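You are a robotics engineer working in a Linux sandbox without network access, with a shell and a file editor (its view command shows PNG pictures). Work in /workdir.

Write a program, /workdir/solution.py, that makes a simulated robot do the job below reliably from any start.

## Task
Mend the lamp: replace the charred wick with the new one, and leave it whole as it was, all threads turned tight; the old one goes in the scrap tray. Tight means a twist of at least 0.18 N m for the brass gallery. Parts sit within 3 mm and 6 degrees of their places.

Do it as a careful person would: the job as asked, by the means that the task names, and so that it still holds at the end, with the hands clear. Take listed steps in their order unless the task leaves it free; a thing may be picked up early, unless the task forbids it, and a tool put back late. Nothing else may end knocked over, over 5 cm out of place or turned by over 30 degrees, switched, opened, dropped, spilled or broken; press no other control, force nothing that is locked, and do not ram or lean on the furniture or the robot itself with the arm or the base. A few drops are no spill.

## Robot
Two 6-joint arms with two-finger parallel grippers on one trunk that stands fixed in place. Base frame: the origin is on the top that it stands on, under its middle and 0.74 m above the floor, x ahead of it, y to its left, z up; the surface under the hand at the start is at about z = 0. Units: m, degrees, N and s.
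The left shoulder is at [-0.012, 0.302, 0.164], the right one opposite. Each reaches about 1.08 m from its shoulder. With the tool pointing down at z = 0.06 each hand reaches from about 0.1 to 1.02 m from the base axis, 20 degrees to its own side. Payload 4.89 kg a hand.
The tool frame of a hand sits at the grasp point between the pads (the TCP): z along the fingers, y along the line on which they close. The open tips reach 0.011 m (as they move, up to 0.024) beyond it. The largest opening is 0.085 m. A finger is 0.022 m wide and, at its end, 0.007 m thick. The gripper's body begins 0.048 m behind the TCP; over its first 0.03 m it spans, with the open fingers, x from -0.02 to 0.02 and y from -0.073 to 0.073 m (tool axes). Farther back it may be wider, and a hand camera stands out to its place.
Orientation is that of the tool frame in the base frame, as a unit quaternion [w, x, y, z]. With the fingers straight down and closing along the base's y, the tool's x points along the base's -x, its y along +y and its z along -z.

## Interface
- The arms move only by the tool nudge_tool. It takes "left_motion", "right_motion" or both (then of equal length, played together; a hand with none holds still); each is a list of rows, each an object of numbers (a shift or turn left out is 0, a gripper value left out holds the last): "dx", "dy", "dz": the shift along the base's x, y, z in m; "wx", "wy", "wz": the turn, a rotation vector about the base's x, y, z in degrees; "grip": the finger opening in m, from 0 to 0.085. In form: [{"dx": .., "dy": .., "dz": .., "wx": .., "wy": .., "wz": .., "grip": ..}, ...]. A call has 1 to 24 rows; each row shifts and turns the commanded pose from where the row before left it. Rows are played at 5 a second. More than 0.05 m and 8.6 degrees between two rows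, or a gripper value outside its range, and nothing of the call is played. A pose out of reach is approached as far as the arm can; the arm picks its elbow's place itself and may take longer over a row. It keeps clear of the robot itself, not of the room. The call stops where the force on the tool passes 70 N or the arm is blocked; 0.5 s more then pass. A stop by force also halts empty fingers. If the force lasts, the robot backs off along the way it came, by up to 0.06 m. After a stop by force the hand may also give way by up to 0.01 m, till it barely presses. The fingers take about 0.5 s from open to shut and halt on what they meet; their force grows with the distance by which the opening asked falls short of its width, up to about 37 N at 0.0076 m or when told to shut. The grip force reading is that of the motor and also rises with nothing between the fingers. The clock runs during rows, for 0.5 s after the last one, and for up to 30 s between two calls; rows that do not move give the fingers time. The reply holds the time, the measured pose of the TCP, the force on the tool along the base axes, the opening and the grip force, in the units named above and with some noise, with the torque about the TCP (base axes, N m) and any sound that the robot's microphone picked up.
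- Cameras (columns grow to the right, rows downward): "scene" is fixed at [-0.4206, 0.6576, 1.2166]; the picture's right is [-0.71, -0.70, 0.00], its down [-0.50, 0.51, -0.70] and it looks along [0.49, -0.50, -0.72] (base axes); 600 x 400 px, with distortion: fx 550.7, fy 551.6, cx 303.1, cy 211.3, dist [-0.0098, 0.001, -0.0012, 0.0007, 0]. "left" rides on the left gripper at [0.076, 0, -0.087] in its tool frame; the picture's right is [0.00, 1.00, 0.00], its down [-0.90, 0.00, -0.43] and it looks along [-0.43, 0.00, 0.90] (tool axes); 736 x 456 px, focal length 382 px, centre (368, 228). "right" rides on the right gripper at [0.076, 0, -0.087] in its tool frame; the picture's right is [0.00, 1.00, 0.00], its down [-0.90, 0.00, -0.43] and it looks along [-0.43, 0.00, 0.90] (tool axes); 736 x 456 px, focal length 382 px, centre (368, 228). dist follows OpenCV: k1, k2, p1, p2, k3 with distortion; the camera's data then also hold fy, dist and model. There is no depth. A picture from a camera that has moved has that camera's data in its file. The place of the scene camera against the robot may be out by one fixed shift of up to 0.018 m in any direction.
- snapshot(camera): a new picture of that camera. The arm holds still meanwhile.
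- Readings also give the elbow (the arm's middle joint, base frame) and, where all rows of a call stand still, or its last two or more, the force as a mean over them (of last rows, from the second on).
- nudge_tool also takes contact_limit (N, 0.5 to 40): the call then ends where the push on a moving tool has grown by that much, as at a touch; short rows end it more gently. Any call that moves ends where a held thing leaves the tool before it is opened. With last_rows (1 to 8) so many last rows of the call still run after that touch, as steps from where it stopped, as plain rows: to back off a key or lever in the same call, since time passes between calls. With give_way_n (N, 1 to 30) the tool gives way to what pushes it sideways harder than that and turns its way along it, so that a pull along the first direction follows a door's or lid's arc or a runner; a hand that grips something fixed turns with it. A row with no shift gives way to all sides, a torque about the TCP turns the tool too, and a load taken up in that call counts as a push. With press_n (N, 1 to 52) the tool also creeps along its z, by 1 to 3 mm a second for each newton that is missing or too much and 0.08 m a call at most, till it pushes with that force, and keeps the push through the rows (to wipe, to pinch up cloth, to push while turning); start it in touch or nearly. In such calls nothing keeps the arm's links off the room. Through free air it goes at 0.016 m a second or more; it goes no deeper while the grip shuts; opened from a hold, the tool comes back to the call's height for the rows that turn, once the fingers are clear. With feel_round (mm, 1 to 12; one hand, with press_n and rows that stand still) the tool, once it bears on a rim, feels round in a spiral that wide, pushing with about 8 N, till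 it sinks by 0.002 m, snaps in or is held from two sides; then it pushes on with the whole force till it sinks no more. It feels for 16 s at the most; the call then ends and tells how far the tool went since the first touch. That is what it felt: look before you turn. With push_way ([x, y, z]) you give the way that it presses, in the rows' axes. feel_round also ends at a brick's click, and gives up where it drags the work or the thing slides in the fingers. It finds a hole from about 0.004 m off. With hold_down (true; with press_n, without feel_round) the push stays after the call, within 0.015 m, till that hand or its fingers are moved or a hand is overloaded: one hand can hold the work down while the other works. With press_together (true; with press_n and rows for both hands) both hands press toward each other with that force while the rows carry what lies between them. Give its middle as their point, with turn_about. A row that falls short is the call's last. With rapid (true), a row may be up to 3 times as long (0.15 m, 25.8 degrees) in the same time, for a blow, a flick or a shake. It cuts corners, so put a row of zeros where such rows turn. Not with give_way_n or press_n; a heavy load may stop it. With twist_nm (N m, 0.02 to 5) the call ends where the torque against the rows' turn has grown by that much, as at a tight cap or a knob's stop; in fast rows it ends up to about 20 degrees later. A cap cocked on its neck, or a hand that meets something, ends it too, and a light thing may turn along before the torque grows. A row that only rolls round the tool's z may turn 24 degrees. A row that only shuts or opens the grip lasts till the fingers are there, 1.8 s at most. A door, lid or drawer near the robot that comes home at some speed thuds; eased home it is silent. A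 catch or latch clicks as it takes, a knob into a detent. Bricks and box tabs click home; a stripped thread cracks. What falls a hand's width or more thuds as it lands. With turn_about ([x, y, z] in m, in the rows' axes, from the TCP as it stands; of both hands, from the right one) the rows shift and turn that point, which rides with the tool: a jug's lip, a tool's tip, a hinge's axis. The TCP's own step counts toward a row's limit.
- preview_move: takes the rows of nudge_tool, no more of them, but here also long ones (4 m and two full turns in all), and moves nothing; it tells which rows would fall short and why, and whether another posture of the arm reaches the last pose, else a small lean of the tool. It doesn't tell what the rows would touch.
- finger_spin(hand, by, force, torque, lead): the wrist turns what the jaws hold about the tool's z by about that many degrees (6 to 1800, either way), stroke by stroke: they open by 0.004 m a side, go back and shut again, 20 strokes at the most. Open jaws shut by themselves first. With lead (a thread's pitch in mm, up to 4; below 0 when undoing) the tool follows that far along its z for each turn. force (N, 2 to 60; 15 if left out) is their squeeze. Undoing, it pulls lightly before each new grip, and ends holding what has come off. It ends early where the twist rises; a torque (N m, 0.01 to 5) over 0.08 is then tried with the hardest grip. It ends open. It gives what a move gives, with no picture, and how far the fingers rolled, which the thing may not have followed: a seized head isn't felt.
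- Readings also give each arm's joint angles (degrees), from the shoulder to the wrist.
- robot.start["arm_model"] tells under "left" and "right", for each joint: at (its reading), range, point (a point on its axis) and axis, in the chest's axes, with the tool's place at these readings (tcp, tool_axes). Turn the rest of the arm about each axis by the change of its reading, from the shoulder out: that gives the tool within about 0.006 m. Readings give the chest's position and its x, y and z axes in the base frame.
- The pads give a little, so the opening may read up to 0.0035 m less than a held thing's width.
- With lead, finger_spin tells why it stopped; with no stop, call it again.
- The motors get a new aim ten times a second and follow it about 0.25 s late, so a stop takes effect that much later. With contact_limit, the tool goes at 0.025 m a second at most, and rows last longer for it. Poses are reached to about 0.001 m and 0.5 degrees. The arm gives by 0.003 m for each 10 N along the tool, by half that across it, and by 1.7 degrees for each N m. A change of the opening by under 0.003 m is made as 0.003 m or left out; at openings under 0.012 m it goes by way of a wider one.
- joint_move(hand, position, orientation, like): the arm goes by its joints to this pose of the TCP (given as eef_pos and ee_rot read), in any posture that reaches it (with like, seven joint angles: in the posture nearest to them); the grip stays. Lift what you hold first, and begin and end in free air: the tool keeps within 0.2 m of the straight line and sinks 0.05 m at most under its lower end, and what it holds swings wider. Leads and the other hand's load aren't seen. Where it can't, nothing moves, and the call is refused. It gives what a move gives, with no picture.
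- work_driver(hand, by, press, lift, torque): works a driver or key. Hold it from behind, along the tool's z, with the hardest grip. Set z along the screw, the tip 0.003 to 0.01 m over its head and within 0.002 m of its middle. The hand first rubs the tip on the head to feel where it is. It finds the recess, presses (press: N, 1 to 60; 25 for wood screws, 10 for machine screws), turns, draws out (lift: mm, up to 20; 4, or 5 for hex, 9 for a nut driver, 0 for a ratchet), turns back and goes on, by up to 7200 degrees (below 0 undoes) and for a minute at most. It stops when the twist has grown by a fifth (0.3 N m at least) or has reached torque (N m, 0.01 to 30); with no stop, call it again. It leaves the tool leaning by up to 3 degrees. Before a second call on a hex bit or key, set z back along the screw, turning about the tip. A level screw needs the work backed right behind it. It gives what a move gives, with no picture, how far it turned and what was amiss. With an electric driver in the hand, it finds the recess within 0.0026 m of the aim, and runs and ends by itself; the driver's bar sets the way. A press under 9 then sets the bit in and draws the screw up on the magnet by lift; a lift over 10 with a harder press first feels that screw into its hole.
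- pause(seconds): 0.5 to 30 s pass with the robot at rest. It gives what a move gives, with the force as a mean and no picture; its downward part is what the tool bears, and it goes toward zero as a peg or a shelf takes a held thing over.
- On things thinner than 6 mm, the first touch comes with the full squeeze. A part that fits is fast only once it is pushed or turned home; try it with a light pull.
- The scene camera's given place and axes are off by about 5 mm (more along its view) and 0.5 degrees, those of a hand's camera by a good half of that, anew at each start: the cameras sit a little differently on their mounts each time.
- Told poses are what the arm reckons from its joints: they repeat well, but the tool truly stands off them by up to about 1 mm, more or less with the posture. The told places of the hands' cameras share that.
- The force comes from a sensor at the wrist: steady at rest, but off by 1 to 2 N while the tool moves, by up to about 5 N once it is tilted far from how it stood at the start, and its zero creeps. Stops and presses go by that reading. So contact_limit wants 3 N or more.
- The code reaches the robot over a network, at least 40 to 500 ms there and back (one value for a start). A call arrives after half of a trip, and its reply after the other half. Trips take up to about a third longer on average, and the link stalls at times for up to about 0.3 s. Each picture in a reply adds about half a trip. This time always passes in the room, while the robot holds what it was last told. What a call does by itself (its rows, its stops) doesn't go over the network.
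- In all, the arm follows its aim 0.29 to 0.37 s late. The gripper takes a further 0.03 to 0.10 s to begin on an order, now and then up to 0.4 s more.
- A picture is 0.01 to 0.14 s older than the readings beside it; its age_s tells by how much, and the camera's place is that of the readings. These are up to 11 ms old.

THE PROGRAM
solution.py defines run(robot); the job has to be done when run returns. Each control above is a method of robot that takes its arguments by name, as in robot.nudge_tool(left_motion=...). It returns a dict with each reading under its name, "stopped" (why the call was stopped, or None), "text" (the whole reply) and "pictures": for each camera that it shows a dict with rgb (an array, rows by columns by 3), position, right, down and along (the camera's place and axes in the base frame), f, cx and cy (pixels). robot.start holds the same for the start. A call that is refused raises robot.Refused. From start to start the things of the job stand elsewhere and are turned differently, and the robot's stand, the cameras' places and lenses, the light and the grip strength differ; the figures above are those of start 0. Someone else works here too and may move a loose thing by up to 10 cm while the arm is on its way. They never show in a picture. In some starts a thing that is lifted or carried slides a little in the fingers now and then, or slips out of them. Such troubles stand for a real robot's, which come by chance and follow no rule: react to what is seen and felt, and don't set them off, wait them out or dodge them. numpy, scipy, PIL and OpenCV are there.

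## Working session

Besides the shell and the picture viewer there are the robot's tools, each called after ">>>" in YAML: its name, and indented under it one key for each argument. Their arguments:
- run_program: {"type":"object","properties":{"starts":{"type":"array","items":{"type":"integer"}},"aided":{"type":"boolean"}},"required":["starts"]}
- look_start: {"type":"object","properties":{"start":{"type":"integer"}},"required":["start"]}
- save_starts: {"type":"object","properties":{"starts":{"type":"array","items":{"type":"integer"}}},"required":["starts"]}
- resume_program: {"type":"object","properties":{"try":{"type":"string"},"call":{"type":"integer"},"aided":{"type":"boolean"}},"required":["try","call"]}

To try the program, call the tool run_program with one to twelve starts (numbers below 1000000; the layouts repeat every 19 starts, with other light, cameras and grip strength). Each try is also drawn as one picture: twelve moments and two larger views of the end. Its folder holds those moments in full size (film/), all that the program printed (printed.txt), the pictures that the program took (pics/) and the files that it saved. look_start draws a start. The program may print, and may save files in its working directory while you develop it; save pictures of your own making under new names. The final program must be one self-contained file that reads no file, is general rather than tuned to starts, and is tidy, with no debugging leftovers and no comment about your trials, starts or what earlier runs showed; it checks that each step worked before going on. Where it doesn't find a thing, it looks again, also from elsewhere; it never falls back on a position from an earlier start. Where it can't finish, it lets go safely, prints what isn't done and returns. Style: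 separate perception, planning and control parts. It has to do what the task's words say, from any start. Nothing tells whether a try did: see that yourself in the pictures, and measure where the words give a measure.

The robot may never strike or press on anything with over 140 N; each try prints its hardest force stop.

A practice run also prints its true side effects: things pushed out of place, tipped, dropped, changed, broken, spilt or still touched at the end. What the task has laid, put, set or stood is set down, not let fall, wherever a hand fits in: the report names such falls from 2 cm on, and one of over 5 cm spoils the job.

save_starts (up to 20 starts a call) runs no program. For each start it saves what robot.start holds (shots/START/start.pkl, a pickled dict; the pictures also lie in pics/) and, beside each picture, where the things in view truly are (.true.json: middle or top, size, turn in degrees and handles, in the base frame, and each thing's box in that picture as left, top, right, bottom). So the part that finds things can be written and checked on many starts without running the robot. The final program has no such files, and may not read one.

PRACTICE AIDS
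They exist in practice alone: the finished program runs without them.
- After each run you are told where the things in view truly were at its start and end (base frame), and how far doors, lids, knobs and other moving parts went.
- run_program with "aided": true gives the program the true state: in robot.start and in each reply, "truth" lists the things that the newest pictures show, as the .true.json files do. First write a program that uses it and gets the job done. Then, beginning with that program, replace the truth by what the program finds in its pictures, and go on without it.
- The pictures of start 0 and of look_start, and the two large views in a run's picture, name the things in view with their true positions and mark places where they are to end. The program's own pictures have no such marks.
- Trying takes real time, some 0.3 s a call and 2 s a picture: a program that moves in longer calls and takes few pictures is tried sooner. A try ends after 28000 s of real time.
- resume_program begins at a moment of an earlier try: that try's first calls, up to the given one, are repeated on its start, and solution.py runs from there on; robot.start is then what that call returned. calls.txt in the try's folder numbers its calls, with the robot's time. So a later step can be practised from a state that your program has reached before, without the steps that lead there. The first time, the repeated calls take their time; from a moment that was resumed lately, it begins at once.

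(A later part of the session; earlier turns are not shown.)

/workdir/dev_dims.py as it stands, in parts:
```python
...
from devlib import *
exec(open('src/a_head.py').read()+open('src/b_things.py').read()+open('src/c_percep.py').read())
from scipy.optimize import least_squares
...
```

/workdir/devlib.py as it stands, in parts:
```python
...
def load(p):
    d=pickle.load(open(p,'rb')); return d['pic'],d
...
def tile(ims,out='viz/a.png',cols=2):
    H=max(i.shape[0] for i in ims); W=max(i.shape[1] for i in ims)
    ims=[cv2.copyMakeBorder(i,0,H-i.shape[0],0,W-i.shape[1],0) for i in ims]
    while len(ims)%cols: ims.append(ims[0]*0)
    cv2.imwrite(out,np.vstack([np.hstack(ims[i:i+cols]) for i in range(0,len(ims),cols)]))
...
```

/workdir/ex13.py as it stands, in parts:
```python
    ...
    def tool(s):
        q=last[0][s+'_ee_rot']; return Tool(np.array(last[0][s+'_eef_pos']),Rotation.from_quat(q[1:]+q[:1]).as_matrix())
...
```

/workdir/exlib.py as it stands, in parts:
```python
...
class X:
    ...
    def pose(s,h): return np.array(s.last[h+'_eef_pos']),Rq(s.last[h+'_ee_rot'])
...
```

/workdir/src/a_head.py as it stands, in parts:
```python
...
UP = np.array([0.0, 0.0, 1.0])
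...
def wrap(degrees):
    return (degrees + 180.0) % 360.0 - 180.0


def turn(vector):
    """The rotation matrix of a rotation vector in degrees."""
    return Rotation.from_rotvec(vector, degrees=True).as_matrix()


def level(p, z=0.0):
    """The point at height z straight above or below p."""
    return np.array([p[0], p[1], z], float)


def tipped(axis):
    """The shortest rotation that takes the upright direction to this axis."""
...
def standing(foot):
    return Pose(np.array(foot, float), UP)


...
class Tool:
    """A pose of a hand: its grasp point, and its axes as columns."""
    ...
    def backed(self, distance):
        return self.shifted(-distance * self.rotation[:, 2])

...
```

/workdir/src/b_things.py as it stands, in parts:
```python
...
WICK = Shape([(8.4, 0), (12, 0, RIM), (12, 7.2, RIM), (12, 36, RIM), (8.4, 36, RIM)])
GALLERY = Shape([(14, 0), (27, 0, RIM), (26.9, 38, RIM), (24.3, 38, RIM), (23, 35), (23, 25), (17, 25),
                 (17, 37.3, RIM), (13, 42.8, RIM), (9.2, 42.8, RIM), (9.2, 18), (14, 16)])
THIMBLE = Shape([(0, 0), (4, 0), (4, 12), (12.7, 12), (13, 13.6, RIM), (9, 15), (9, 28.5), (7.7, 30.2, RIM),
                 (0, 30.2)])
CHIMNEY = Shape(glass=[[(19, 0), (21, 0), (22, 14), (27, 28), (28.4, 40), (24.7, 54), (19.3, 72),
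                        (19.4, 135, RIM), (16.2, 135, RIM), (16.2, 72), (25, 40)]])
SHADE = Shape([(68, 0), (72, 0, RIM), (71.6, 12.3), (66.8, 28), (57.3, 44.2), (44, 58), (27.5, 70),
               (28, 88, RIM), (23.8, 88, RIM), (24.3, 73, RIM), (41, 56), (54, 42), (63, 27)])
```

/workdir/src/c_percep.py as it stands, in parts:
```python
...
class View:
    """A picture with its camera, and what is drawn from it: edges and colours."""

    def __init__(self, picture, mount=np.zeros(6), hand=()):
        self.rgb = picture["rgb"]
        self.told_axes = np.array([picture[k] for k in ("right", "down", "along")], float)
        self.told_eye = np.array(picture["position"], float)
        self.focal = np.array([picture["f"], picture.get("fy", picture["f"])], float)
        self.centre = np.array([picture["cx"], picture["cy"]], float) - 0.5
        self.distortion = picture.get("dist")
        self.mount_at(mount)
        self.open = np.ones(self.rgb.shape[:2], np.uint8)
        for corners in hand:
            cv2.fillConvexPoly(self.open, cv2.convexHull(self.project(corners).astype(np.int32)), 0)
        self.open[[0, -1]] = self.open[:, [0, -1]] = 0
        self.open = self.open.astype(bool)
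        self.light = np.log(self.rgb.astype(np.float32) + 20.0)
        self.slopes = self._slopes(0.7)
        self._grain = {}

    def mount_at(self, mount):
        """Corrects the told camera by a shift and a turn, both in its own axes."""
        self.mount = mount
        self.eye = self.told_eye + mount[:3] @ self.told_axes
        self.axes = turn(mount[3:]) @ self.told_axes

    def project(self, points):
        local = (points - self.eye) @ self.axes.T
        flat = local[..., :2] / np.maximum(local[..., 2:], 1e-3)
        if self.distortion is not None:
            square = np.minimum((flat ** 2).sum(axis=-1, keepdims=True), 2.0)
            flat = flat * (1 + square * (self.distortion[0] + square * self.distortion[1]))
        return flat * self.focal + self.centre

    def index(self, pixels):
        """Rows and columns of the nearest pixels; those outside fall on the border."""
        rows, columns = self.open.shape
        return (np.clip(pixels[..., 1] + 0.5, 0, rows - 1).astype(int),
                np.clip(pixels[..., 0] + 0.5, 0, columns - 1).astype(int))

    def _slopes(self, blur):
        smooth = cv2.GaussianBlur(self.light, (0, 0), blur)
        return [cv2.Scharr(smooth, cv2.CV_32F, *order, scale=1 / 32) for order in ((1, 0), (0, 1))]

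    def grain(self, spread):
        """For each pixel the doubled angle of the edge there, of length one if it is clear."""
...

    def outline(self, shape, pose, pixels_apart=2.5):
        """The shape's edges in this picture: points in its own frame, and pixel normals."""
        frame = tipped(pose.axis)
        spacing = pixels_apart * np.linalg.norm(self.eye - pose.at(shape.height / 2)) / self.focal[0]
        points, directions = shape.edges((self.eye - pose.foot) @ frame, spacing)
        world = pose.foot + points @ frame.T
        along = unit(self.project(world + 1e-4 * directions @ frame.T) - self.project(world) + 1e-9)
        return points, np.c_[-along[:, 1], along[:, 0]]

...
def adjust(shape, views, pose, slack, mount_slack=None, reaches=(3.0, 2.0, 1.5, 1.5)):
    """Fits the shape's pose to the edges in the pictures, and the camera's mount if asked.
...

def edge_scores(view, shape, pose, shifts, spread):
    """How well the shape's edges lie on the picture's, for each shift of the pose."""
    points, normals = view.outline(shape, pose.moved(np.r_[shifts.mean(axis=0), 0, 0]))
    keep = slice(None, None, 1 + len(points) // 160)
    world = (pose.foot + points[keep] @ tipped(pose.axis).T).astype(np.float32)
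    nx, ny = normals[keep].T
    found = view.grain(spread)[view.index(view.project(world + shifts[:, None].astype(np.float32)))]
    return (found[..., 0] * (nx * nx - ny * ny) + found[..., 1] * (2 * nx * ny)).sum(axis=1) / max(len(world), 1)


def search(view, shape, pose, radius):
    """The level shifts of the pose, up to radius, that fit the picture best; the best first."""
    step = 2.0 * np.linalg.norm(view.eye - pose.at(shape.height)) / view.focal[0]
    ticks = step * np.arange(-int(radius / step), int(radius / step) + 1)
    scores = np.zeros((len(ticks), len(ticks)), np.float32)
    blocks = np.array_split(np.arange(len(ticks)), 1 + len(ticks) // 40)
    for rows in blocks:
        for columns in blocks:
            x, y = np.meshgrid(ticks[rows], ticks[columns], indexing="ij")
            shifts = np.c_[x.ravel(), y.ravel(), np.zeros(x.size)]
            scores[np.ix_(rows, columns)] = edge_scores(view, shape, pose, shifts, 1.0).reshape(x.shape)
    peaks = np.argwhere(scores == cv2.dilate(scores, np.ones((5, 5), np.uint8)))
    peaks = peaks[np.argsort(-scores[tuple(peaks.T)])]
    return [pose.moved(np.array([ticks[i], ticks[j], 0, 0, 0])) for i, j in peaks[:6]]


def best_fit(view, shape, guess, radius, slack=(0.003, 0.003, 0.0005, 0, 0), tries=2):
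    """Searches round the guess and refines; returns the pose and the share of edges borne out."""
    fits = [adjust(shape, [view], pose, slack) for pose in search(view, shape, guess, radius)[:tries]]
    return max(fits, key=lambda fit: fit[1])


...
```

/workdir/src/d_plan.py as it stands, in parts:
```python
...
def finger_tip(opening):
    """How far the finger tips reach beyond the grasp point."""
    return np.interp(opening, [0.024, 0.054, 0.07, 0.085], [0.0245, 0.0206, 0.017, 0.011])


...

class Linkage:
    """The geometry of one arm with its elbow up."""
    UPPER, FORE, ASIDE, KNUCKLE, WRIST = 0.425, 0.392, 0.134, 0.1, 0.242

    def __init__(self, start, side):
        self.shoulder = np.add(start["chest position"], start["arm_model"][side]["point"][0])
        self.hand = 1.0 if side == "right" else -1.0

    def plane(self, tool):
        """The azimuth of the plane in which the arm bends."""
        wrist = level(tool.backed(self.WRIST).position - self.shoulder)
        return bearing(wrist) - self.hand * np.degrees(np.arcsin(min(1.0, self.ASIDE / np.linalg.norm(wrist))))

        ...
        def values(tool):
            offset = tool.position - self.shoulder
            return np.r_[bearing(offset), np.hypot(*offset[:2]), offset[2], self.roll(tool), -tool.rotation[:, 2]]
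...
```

```bash
cd /workdir; python - <<'EOF'
s=open('src/c_percep.py').read()
s=s.replace('''    def __init__(self, picture, mount=np.zeros(6), hand=()):''','''    def __init__(self, picture, mount=np.zeros(6), table_colour=None, screens=()):''')
s=s.replace('''        for corners in hand:
            cv2.fillConvexPoly(self.open, cv2.convexHull(self.project(corners).astype(np.int32)), 0)
        self.open[[0, -1]] = self.open[:, [0, -1]] = 0
        self.open = self.open.astype(bool)
        self.light = np.log(self.rgb.astype(np.float32) + 20.0)
        self.slopes = self._slopes(0.7)
        self._grain = {}
''','''        self.open[[0, -1]] = self.open[:, [0, -1]] = 0
        for corners in screens:
            self.screen_off(corners)
        light = cv2.GaussianBlur(np.log(self.rgb.astype(np.float32) + 20.0), (0, 0), 0.7)
        self.slopes = [cv2.Scharr(light, cv2.CV_32F, *order, scale=1 / 32) for order in ((1, 0), (0, 1))]
        self.grain = self._grain()
        red, green, blue = cv2.split(np.log(cv2.GaussianBlur(self.rgb.astype(np.float32), (0, 0), 1.0) + 4.0))
        colours = np.dstack([red - blue, green - (red + blue) / 2, (red + green + blue) / 3])
        self.table_colour = self._table_colour(colours) if table_colour is None else table_colour
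        self.colours = colours - self.table_colour
        self.bare = (self.colours[..., 0] < 0.17) & (np.abs(self.colours[..., 1]) < 0.06)

    def _grain(self):
        """For each pixel the doubled angle of the edge there, of length one if it is clear."""
        x, y = self.slopes
        parts = np.dstack([(x * x - y * y).sum(2), (2 * x * y).sum(2), (x * x + y * y).sum(2)])
        parts /= parts[..., 2:] + 6.0 * np.percentile(parts[::4, ::4, 2], 35) + 1e-6
        return cv2.GaussianBlur(parts[..., :2], (0, 0), 1.0)

    def _table_colour(self, colours):
        """The colour of the blue table top, which fills much of an overview."""
        pixels = colours[self.open > 0]
        pixels = pixels[pixels[:, 1] < 0.15]
        return np.median(pixels[pixels[:, 0] < np.percentile(pixels[:, 0], 8) + 0.15], axis=0)

    def screen_off(self, points):
        """Leaves out what lies behind the body that these points span."""
        cv2.fillConvexPoly(self.open, cv2.convexHull(self.project(points).astype(np.int32)), 0)
''')
a=s.index("    def _slopes(self"); b=s.index("    def outline(self")
s=s[:a]+'''    def on_level(self, pixel, height):
        """Where the ray of a pixel meets a level plane."""
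        ray = np.r_[(pixel - self.centre) / self.focal, 1.0] @ self.axes
        return self.eye + ray * (height - self.eye[2]) / min(ray[2], -1e-3)

'''+s[b:]
s=s.replace('''        self.distortion = picture.get("dist")
''','').replace('''        flat = local[..., :2] / np.maximum(local[..., 2:], 1e-3)
        if self.distortion is not None:
            square = np.minimum((flat ** 2).sum(axis=-1, keepdims=True), 2.0)
            flat = flat * (1 + square * (self.distortion[0] + square * self.distortion[1]))
        return flat * self.focal + self.centre
''','''        return local[..., :2] / np.maximum(local[..., 2:], 1e-3) * self.focal + self.centre
''').replace('''np.array([picture["f"], picture.get("fy", picture["f"])], float)''','''float(picture["f"])''').replace("self.focal[0]","self.focal").replace("view.focal[0]","view.focal")
s=s.replace("def edge_scores(view, shape, pose, shifts, spread):","def edge_scores(view, shape, pose, shifts):").replace('''    found = view.grain(spread)[view.index(view.project(world + shifts[:, None].astype(np.float32)))]
    return (found[..., 0] * (nx * nx - ny * ny) + found[..., 1] * (2 * nx * ny)).sum(axis=1) / max(len(world), 1)
''','''    where = view.index(view.project(world + shifts[:, None].astype(np.float32)))
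    found, shown = view.grain[where], view.open[where]
    agreement = (found[..., 0] * (nx * nx - ny * ny) + found[..., 1] * (2 * nx * ny)) * shown
    return agreement.sum(axis=1) / np.maximum(shown.sum(axis=1), 0.6 * len(world) + 1)
''').replace("edge_scores(view, shape, pose, shifts, 1.0)","edge_scores(view, shape, pose, shifts)")
s+='''

def colour_of(view, shape, pose):
    """The middling colour of what the shape covers in the picture."""
    points, _ = view.outline(shape, pose)
    inside = view.project(pose.foot + points @ tipped(pose.axis).T)
    where = view.index(inside + 0.15 * (inside.mean(axis=0) - inside))
    return np.median(view.colours[where], axis=0)


def sightings(view, part):
    """Rough places on the table of patches that have the part's colour and about its size."""
    low, high = part.colours
    patches = ((view.colours > low) & (view.colours < high)).all(axis=2) & (view.open > 0)
    patches = cv2.morphologyEx(patches.astype(np.uint8), cv2.MORPH_CLOSE, np.ones((3, 3), np.uint8))
    _, _, boxes, middles = cv2.connectedComponentsWithStats(patches)
    size = np.hypot(2 * part.shape.radius, part.shape.height)
    places = []
    for box, middle in zip(boxes[1:], middles[1:]):
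        place = view.on_level(middle, part.shape.height / 2)
        scale = (place - view.eye) @ view.axes[2] / view.focal
        if box[4] * scale ** 2 > 0.06 * size ** 2 and 0.35 * size < box[2:4].max() * scale < 1.7 * size:
            places.append(level(place))
    return places


@dataclass
class Rectangle:
    """A footprint on the table; its length lies along yaw."""
    middle: np.ndarray
    yaw: float
    size: tuple

    def local(self, points):
        return (points - self.middle) @ turn(self.yaw * UP)


class TableMap:
    """A level plane seen from above: 1 where bare table showed through it, -1 where not, 0 unseen."""
    CELL = 0.005

    def __init__(self, views, height=0.0):
        x, y = np.meshgrid(np.arange(-0.2, 0.85, self.CELL), np.arange(-0.9, 0.9, self.CELL), indexing="ij")
        self.points = np.dstack([x, y, np.zeros_like(x)])
        self.cells = np.zeros(x.shape, np.float32)
        for view in views:
            where = view.index(view.project(self.points + height * UP))
            shown = view.open[where] > 0
            self.cells[shown & (self.cells == 0)] = -1
            self.cells[shown & view.bare[where]] = 1

    def find_rectangle(self, size, yaws, allowed, open_side=False):
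        """The covered rectangle with bare table round it, and how clear it is (2 at best).

        With open_side, the long side to the left of yaw need not border on bare table.
        """
        ticks = self.CELL * np.arange(-int(np.hypot(*size) / 2 / self.CELL) - 4, int(np.hypot(*size) / 2 / self.CELL) + 5)
        grid = np.dstack(np.meshgrid(ticks, ticks, [0.0], indexing="ij"))[:, :, :3]
        best = (None, -np.inf)
        for yaw in yaws:
            local = grid @ turn(yaw * UP)
            beyond = (np.abs(local[..., :2]) - np.divide(size, 2)).max(axis=2)
            counted = local[..., 1] < (0.0 if open_side else np.inf)
            inside, outside = (beyond < 0) & (beyond > -0.03) & counted, (beyond > 0) & (beyond < 0.02) & counted
            scores = cv2.filter2D(self.cells, -1, outside / outside.sum() - inside / inside.sum())
            cell = np.unravel_index(np.where(allowed, scores, -np.inf).argmax(), scores.shape)
            if scores[cell] > best[1]:
                best = (Rectangle(self.points[cell], yaw, size), scores[cell])
        return best
'''
open('src/c_percep.py','w').write(s)
s=open('src/d_plan.py').read()
s=s.replace('''class Linkage:''','''def finger_screens(tool, opening):
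    """For each finger the corners of a body that covers it in the hand camera's picture."""
    tip, gap = finger_tip(opening) + 0.002, opening / 2
    pad = [(x, y, z) for x in (-0.012, 0.012) for y in (gap - 0.001, gap + 0.009) for z in (tip, tip - 0.04)]
    link = [(x, y, z) for x in (-0.02, 0.02) for y, z in
            ((gap + 0.003, tip - 0.035), (gap + 0.026, tip - 0.035), (0.075, -0.055), (gap + 0.003, -0.055))]
    return [tool.position + np.array(corners) * [1, side, 1] @ tool.rotation.T
            for corners in (pad, link) for side in (-1, 1)]


class Linkage:''')
open('src/d_plan.py','w').write(s)
EOF
cat > dev_core.py <<'EOF'
import sys,glob,time,os
from devlib import *
exec(''.join(open(f).read() for f in sorted(glob.glob('/workdir/src/[a-d]_*.py'))))
np.set_printoptions(suppress=True,precision=2,linewidth=200)
def dtool(d,s='right'):
    q=d['read'][s+'_ee_rot']; return Tool(np.array(d['read'][s+'_eef_pos']),Rotation.from_quat(q[1:]+q[:1]).as_matrix())
def mkview(path,s='right',mount=np.zeros(6),tc=None):
    p,d=load(path); return View(p,mount,tc,finger_screens(dtool(d,s),d['read'][s+'_opening'])),d
def tr(d,name):
    t=[t for t in d['truth'] if t['name']==name and 'centre' in t]
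    return np.array([t[0]['centre'][0],t[0]['centre'][1],t[0]['foot_top_z'][0]]) if t else None
def draw(view,shape,pose,zoom=4,pad=12,box=None):
    pts,n=view.outline(shape,pose,2.0)
    px=view.project(pose.foot+pts@tipped(pose.axis).T)
    im=np.ascontiguousarray(view.rgb[:,:,::-1]).copy(); im[view.open==0,0]+=40
    im=cv2.resize(im,None,fx=zoom,fy=zoom,interpolation=cv2.INTER_CUBIC)
    im=(255*(im/255.)**0.75).astype(np.uint8)
    for q in (px+0.5)*zoom-0.5: cv2.circle(im,(int(round(q[0])),int(round(q[1]))),1,(0,0,255),-1)
    lo=np.maximum(((px.min(0)-pad)*zoom).astype(int),0); hi=((px.max(0)+pad)*zoom).astype(int)
    if box: lo,hi=np.array(box[:2])*zoom,np.array(box[2:])*zoom
    return im[lo[1]:hi[1],lo[0]:hi[0]]
EOF
cat > dev_map.py <<'EOF'
from dev_core import *
ims=[]
for run in sorted(glob.glob('runs/01[567]_start*')):
    V={};T={};tc={}
    for n in ['R1','L1','L2','L3','R2','R3']:
        s='left' if n[0]=='L' else 'right'
        V[n],d=mkview(f'{run}/{n}.pkl',s,tc=tc.get(s)); tc[s]=V[n].table_colour
        for t in d['truth']: T[t['name']]=t
    t0=time.time()
    m=TableMap(V.values()); P=m.points
    lf,q=m.find_rectangle((0.42,0.193),np.arange(-135,-44,2),(P[...,0]>0.2)&(P[...,0]<0.55),True)
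    L=np.array(T['green shade']['centre'])*[1,1,0]
    ok=(np.linalg.norm(P-L,axis=2)>0.1)&(np.linalg.norm(P,axis=2)>0.09)&(np.linalg.norm(np.abs(P)-[.06,.42,0],axis=2)>0.12)
    m2=TableMap(V.values(),0.025); ty,q2=m2.find_rectangle((0.13,0.10),np.arange(0,180,4),ok)
    tt=T['scrap tray']; c=np.array(tt.get('centre',tt.get('top')))
    print(run,'leaflet',(lf.middle-T['leaflet']['centre'])[:2]*1000,lf.yaw-T['leaflet']['yaw'],'%.2f'%q,'tray',(ty.middle-c)[:2]*1000,wrap(2*(ty.yaw-tt['yaw']))/2,'%.2f'%q2,'t %.1f'%(time.time()-t0),tc['left'],tc['right'], 'wick',[colour_of(V[n],WICK,standing(level(T['new wick']['centre']))) for n in('L1','R3')])
    ims.append(cv2.resize((m.cells[::-1,::-1]*110+128).astype(np.uint8),None,fx=1,fy=1))
tile(ims,'viz/a.png',4)
EOF
python dev_map.py
```

```text
runs/015_start17 leaflet [-2.  1.] 0.0 1.80 tray [0. 3.] 0.0 1.69 t 0.4 [-0.23  0.01  4.48] [-0.23  0.    4.48] wick [array([0.47, 0.04, 0.01], dtype=float32), array([ 0.47,  0.04, -0.47], dtype=float32)]
runs/016_start38 leaflet [-5.  4.] 0.0 1.84 tray [ 2. -3.] -2.0 1.75 t 0.4 [-0.23  0.01  4.46] [-0.17 -0.    4.55] wick [array([ 0.47,  0.04, -0.26], dtype=float32), array([ 0.44,  0.04, -0.49], dtype=float32)]
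runs/016_start39 leaflet [1. 0.] 1.0 1.82 tray [ 1. -3.] -4.0 1.63 t 0.4 [-0.24  0.    4.45] [-0.23  0.    4.6 ] wick [array([0.48, 0.04, 0.08], dtype=float32), array([ 0.46,  0.03, -0.04], dtype=float32)]
runs/016_start40 leaflet [-1. -1.] 0.0 1.60 tray [-3. -2.] 2.0 1.91 t 0.4 [-0.21  0.01  4.61] [-0.14  0.01  4.7 ] wick [array([ 0.48,  0.04, -0.22], dtype=float32), array([ 0.49,  0.04, -0.66], dtype=float32)]
runs/016_start41 leaflet [ 4. 13.] 0.0 1.59 tray [0. 6.] 0.0 1.80 t 0.4 [-0.31  0.02  4.44] [-0.28  0.01  4.69] wick [array([ 0.48,  0.04, -0.05], dtype=float32), array([ 0.46,  0.03, -0.38], dtype=float32)]
runs/016_start42 leaflet [1. 0.] 1.0 1.81 tray [0. 1.] -3.0 1.76 t 0.4 [-0.29  0.04  4.48] [-0.26  0.02  4.64] wick [array([ 0.48,  0.04, -0.27], dtype=float32), array([ 0.5 ,  0.04, -0.65], dtype=float32)]
runs/016_start43 leaflet [-1.  4.] 0.0 1.78 tray [3. 3.] -1.0 1.79 t 0.4 [-0.22  0.02  4.5 ] [-0.22  0.    4.58] wick [array([0.45, 0.03, 0.21], dtype=float32), array([ 0.47,  0.04, -0.14], dtype=float32)]
runs/016_start44 leaflet [1. 1.] 0.0 1.61 tray [0. 2.] 2.0 1.88 t 0.4 [-0.22  0.01  4.45] [-0.27  0.01  4.61] wick [array([ 0.49,  0.04, -0.06], dtype=float32), array([ 0.22,  0.3 , -0.51], dtype=float32)]
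runs/016_start45 leaflet [3. 3.] 1.0 1.80 tray [-1. -2.] -2.0 1.81 t 0.4 [-0.19 -0.    4.45] [-0.22 -0.01  4.6 ] wick [array([ 0.46,  0.04, -0.1 ], dtype=float32), array([ 0.46,  0.04, -0.14], dtype=float32)]
runs/016_start46 leaflet [5. 2.] 1.0 1.89 tray [3. 3.] 0.0 1.87 t 0.4 [-0.27  0.01  4.62] [-0.11 -0.    4.69] wick [array([ 0.3 ,  0.09, -0.27], dtype=float32), array([0.36, 0.02, 0.04], dtype=float32)]
runs/016_start47 leaflet [-3.  7.] 1.0 1.80 tray [-1.  5.] 1.0 1.83 t 0.4 [-0.22  0.02  4.41] [-0.23  0.    4.56] wick [array([0.48, 0.04, 0.1 ], dtype=float32), array([ 0.47,  0.04, -0.34], dtype=float32)]
runs/017_start48 leaflet [0. 2.] -1.0 1.87 tray [-1. -3.] 2.0 1.82 t 0.4 [-0.32  0.01  4.51] [-0.29 -0.    4.78] wick [array([0.5 , 0.04, 0.05], dtype=float32), array([0.48, 0.04, 0.06], dtype=float32)]
runs/017_start49 leaflet [-2.  2.] -1.0 1.80 tray [3. 1.] 1.0 1.77 t 0.4 [-0.34  0.02  4.33] [-0.26  0.    4.62] wick [array([0.49, 0.03, 0.05], dtype=float32), array([ 0.48,  0.04, -0.33], dtype=float32)]
runs/017_start50 leaflet [-2.  0.] 1.0 1.63 tray [2. 0.] 2.0 1.73 t 0.4 [-0.35  0.02  4.48] [-0.27  0.02  4.54] wick [array([ 0.5 ,  0.04, -0.26], dtype=float32), array([ 0.46,  0.08, -0.27], dtype=float32)]
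runs/017_start51 leaflet [5. 2.] 0.0 1.83 tray [-1. -3.] -2.0 1.72 t 0.4 [-0.28  0.    4.44] [-0.39  0.    4.6 ] wick [array([ 0.48,  0.04, -0.03], dtype=float32), array([ 0.47,  0.03, -0.23], dtype=float32)]
runs/017_start52 leaflet [2. 5.] 1.0 1.88 tray [1. 1.] 1.0 1.73 t 0.4 [-0.29  0.02  4.47] [-0.2   0.02  4.64] wick [array([0.37, 0.07, 0.12], dtype=float32), array([ 0.41,  0.03, -0.01], dtype=float32)]
runs/017_start53 leaflet [3. 2.] 0.0 1.92 tray [-3. -3.] -1.0 1.80 t 0.4 [-0.21  0.    4.51] [-0.27  0.    4.46] wick [array([ 0.48,  0.04, -0.25], dtype=float32), array([ 0.49,  0.04, -0.2 ], dtype=float32)]
runs/017_start54 leaflet [ 3. -1.] 0.0 1.66 tray [ 4. -1.] -1.0 1.78 t 0.4 [-0.25 -0.    4.62] [-0.28  0.    4.67] wick [array([ 0.47,  0.03, -0.23], dtype=float32), array([ 0.46,  0.03, -0.21], dtype=float32)]
runs/017_start56 leaflet [2. 2.] 0.0 1.89 tray [-2.  0.] 1.0 1.85 t 0.4 [-0.14  0.    4.66] [-0.2   0.    4.64] wick [array([ 0.49,  0.05, -0.21], dtype=float32), array([ 0.04,  0.44, -0.51], dtype=float32)]
```

View /workdir/viz/a.png

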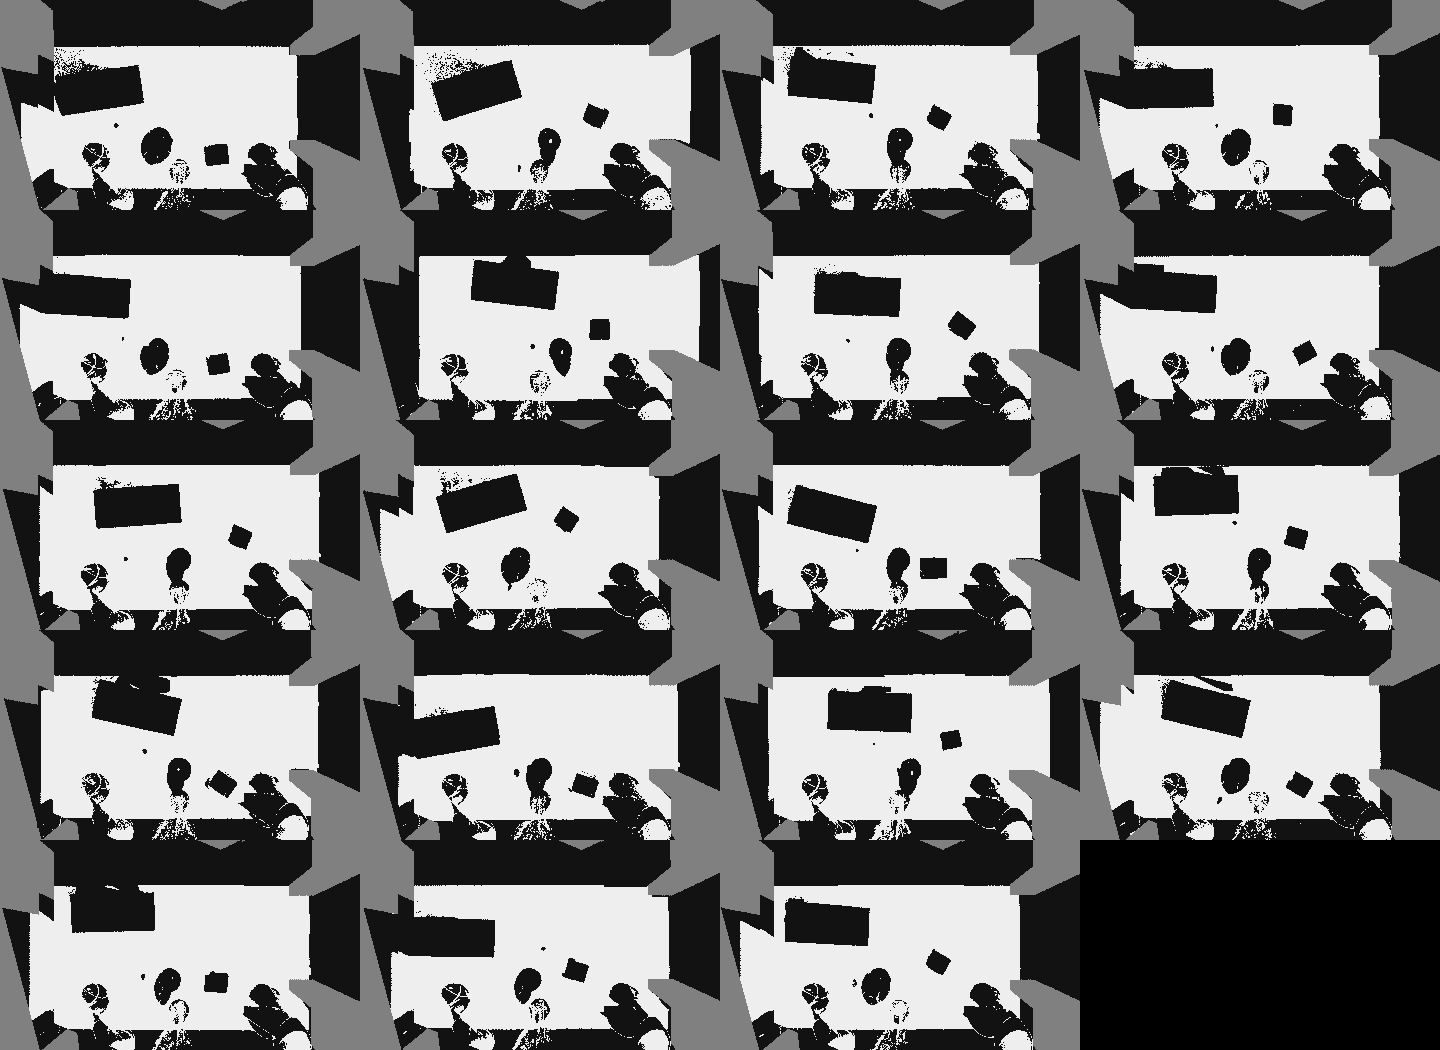

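```bash
cd /workdir; cat > dev_col.py <<'EOF'
from dev_core import *
M=pickle.load(open('viz/mounts.pkl','rb')); ims=[]
SH={'green shade':SHADE,'glass chimney':CHIMNEY,'perforated thimble':THIMBLE,'brass gallery':GALLERY,'new wick':WICK,'charred wick':WICK}
for run in ['1','16','20','35']:
    R=f'runs/014_start{run}/'; tc=mkview(R+'survey1.pkl')[0].table_colour
    for n,name in [('parkshade_153_90','green shade'),('parkchimney_175_90','glass chimney'),('parked_all','glass chimney'),('parkthimble_101_90','perforated thimble'),('tray_done','perforated thimble'),('parkgallery_97_90','brass gallery'),('new_180_90','new wick'),('tray_done','charred wick'),('old_180_90','charred wick'),('gal_180_30','brass gallery'),('thim_180_30','perforated thimble'),('chim_290_90','glass chimney'),('whole_280_30','green shade')]:
        v,d=mkview(R+n+'.pkl',mount=M[run],tc=tc); f=tr(d,name)
        if f is None: continue
        pose,q=best_fit(v,SH[name],standing(f),0.1)
        other=[ '%s %.2f'%(k[-5:],best_fit(v,s,standing(f),0.03)[1]) for k,s in SH.items() if s is not SH[name] and k!='charred wick']
        blank=best_fit(v,SH[name],standing(level(f)+[-.09,0.0,0]),0.03)[1]
        print(run,n,name[-7:],(pose.foot-f)*1000,'q %.2f'%q,colour_of(v,SH[name],pose),'blank %.2f'%blank,other)
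    for n,sh,g in (('thimble',THIMBLE,.0415),('new',WICK,.045),('chimney',CHIMNEY,.115)):
        if run in('1','35'):
            v,d=mkview(R+f'held_{n}.pkl',mount=M[run],tc=tc); t=dtool(d)
            pose,q=adjust(sh,[v],standing(t.backed(-g).position),(.002,.002,.002,.03,.03),reaches=(6,4,3,2,1.5,1.5)); print(n,q)
            ims.append(draw(v,sh,pose,zoom=4 if n!='chimney' else 2,pad=25))
tile(ims,'viz/a.png',3)
EOF
python dev_col.py | grep -v '^\(16\|20\)'
```

```text
1 parkshade_153_90 n shade [ 0.6  -0.33 -0.22] q 0.87 [-0.01  0.44 -0.44] blank 0.04 ['imney 0.26', 'imble 0.20', 'llery 0.33', ' wick 0.41']
1 parkchimney_175_90 chimney [ 1.    0.25 -0.22] q 0.71 [0.15 0.03 0.08] blank 0.09 ['shade 0.19', 'imble 0.30', 'llery 0.24', ' wick 0.28']
1 parked_all chimney [ 0.75  0.51 -0.  ] q 0.64 [0.17 0.03 0.12] blank 0.02 ['shade 0.23', 'imble 0.27', 'llery 0.33', ' wick 0.26']
1 parkthimble_101_90 thimble [ 1.27 -0.53 -0.04] q 0.81 [0.53 0.04 0.02] blank 0.03 ['shade 0.10', 'imney 0.16', 'llery 0.14', ' wick 0.43']
1 tray_done thimble [0.24 0.44 0.  ] q 0.78 [0.46 0.04 0.07] blank 0.05 ['shade 0.06', 'imney 0.12', 'llery 0.19', ' wick 0.40']
1 parkgallery_97_90 gallery [ 0.26  0.4  -0.52] q 0.85 [ 1.71  0.28 -1.17] blank 0.07 ['shade 0.14', 'imney 0.22', 'imble 0.41', ' wick 0.41']
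1 new_180_90 ew wick [ 0.57  0.72 -0.03] q 0.97 [0.51 0.04 0.21] blank 0.07 ['shade 0.10', 'imney 0.28', 'imble 0.70', 'llery 0.23']
1 tray_done ed wick [ 0.71  0.38 -0.  ] q 0.84 [ 0.46  0.01 -0.65] blank 0.11 ['shade 0.25', 'imney 0.22', 'imble 0.68', 'llery 0.26']
1 old_180_90 ed wick [ 0.31  0.86 -0.03] q 0.78 [ 0.5   0.01 -0.71] blank 0.22 ['shade 0.26', 'imney 0.19', 'imble 0.57', 'llery 0.29']
1 gal_180_30 gallery [ 0.67  0.38 -0.23] q 0.92 [ 1.44  0.23 -0.41] blank 0.30 ['shade 0.30', 'imney 0.27', 'imble 0.52', ' wick 0.51']
1 thim_180_30 thimble [ 1.59 -0.31  0.11] q 0.72 [0.47 0.02 0.26] blank 0.45 ['shade 0.20', 'imney 0.29', 'llery 0.26', ' wick 0.37']
1 chim_290_90 chimney [0.77 0.36 0.11] q 0.61 [0.42 0.05 0.07] blank 0.26 ['shade 0.41', 'imble 0.73', 'llery 0.43', ' wick 0.57']
1 whole_280_30 n shade [ 0.59  0.33 -0.14] q 0.79 [ 0.22  0.2  -0.05] blank 0.27 ['imney 0.29', 'imble 0.34', 'llery 0.34', ' wick 0.25']
thimble 0.4455445544554456
new 0.7842105263157895
chimney 0.5679214402618658
35 parkshade_153_90 n shade [ 0.71 -0.13 -0.37] q 0.84 [-0.02  0.44 -0.59] blank 0.05 ['imney 0.24', 'imble 0.28', 'llery 0.32', ' wick 0.36']
35 parkchimney_175_90 chimney [ 0.47 -0.07 -0.17] q 0.62 [ 0.13  0.03 -0.06] blank 0.06 ['shade 0.19', 'imble 0.23', 'llery 0.24', ' wick 0.28']
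35 parked_all chimney [ 0.21 -0.31 -0.01] q 0.54 [ 0.16  0.02 -0.02] blank 0.07 ['shade 0.23', 'imble 0.21', 'llery 0.23', ' wick 0.20']
35 parkthimble_101_90 thimble [ 0.46 -0.3   0.03] q 0.77 [ 0.51  0.04 -0.14] blank 0.09 ['shade 0.11', 'imney 0.16', 'llery 0.15', ' wick 0.44']
35 tray_done thimble [-0.44  0.29 -0.01] q 0.78 [ 0.46  0.04 -0.15] blank 0.07 ['shade 0.06', 'imney 0.19', 'llery 0.21', ' wick 0.36']
35 parkgallery_97_90 gallery [ 0.49 -0.18 -0.42] q 0.71 [ 1.74  0.33 -1.22] blank 0.10 ['shade 0.14', 'imney 0.25', 'imble 0.45', ' wick 0.36']
35 new_180_90 ew wick [ 0.47 -0.44  0.02] q 0.84 [0.51 0.04 0.31] blank 0.17 ['shade 0.13', 'imney 0.22', 'imble 0.64', 'llery 0.23']
35 tray_done ed wick [ 0.88  0.04 -0.02] q 0.73 [ 0.43  0.01 -0.82] blank 0.17 ['shade 0.26', 'imney 0.17', 'imble 0.60', 'llery 0.19']
35 old_180_90 ed wick [ 0.72 -0.1  -0.04] q 0.61 [ 0.47  0.01 -0.9 ] blank 0.19 ['shade 0.25', 'imney 0.16', 'imble 0.56', 'llery 0.24']
35 gal_180_30 gallery [ 0.53 -0.09  0.  ] q 0.88 [ 1.53  0.28 -0.5 ] blank 0.24 ['shade 0.25', 'imney 0.22', 'imble 0.41', ' wick 0.35']
35 thim_180_30 thimble [ 0.64 -0.45  0.02] q 0.78 [0.45 0.02 0.3 ] blank 0.34 ['shade 0.19', 'imney 0.20', 'llery 0.24', ' wick 0.39']
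35 chim_290_90 chimney [ 0.64 -0.39  0.15] q 0.58 [ 0.38  0.05 -0.07] blank 0.19 ['shade 0.40', 'imble 0.70', 'llery 0.35', ' wick 0.48']
35 whole_280_30 n shade [ 0.87 -0.56 -0.09] q 0.75 [ 0.2   0.19 -0.23] blank 0.26 ['imney 0.22', 'imble 0.28', 'llery 0.26', ' wick 0.22']
thimble 0.4186046511627907
new 0.8028846153846154
chimney 0.4169278996865204
```

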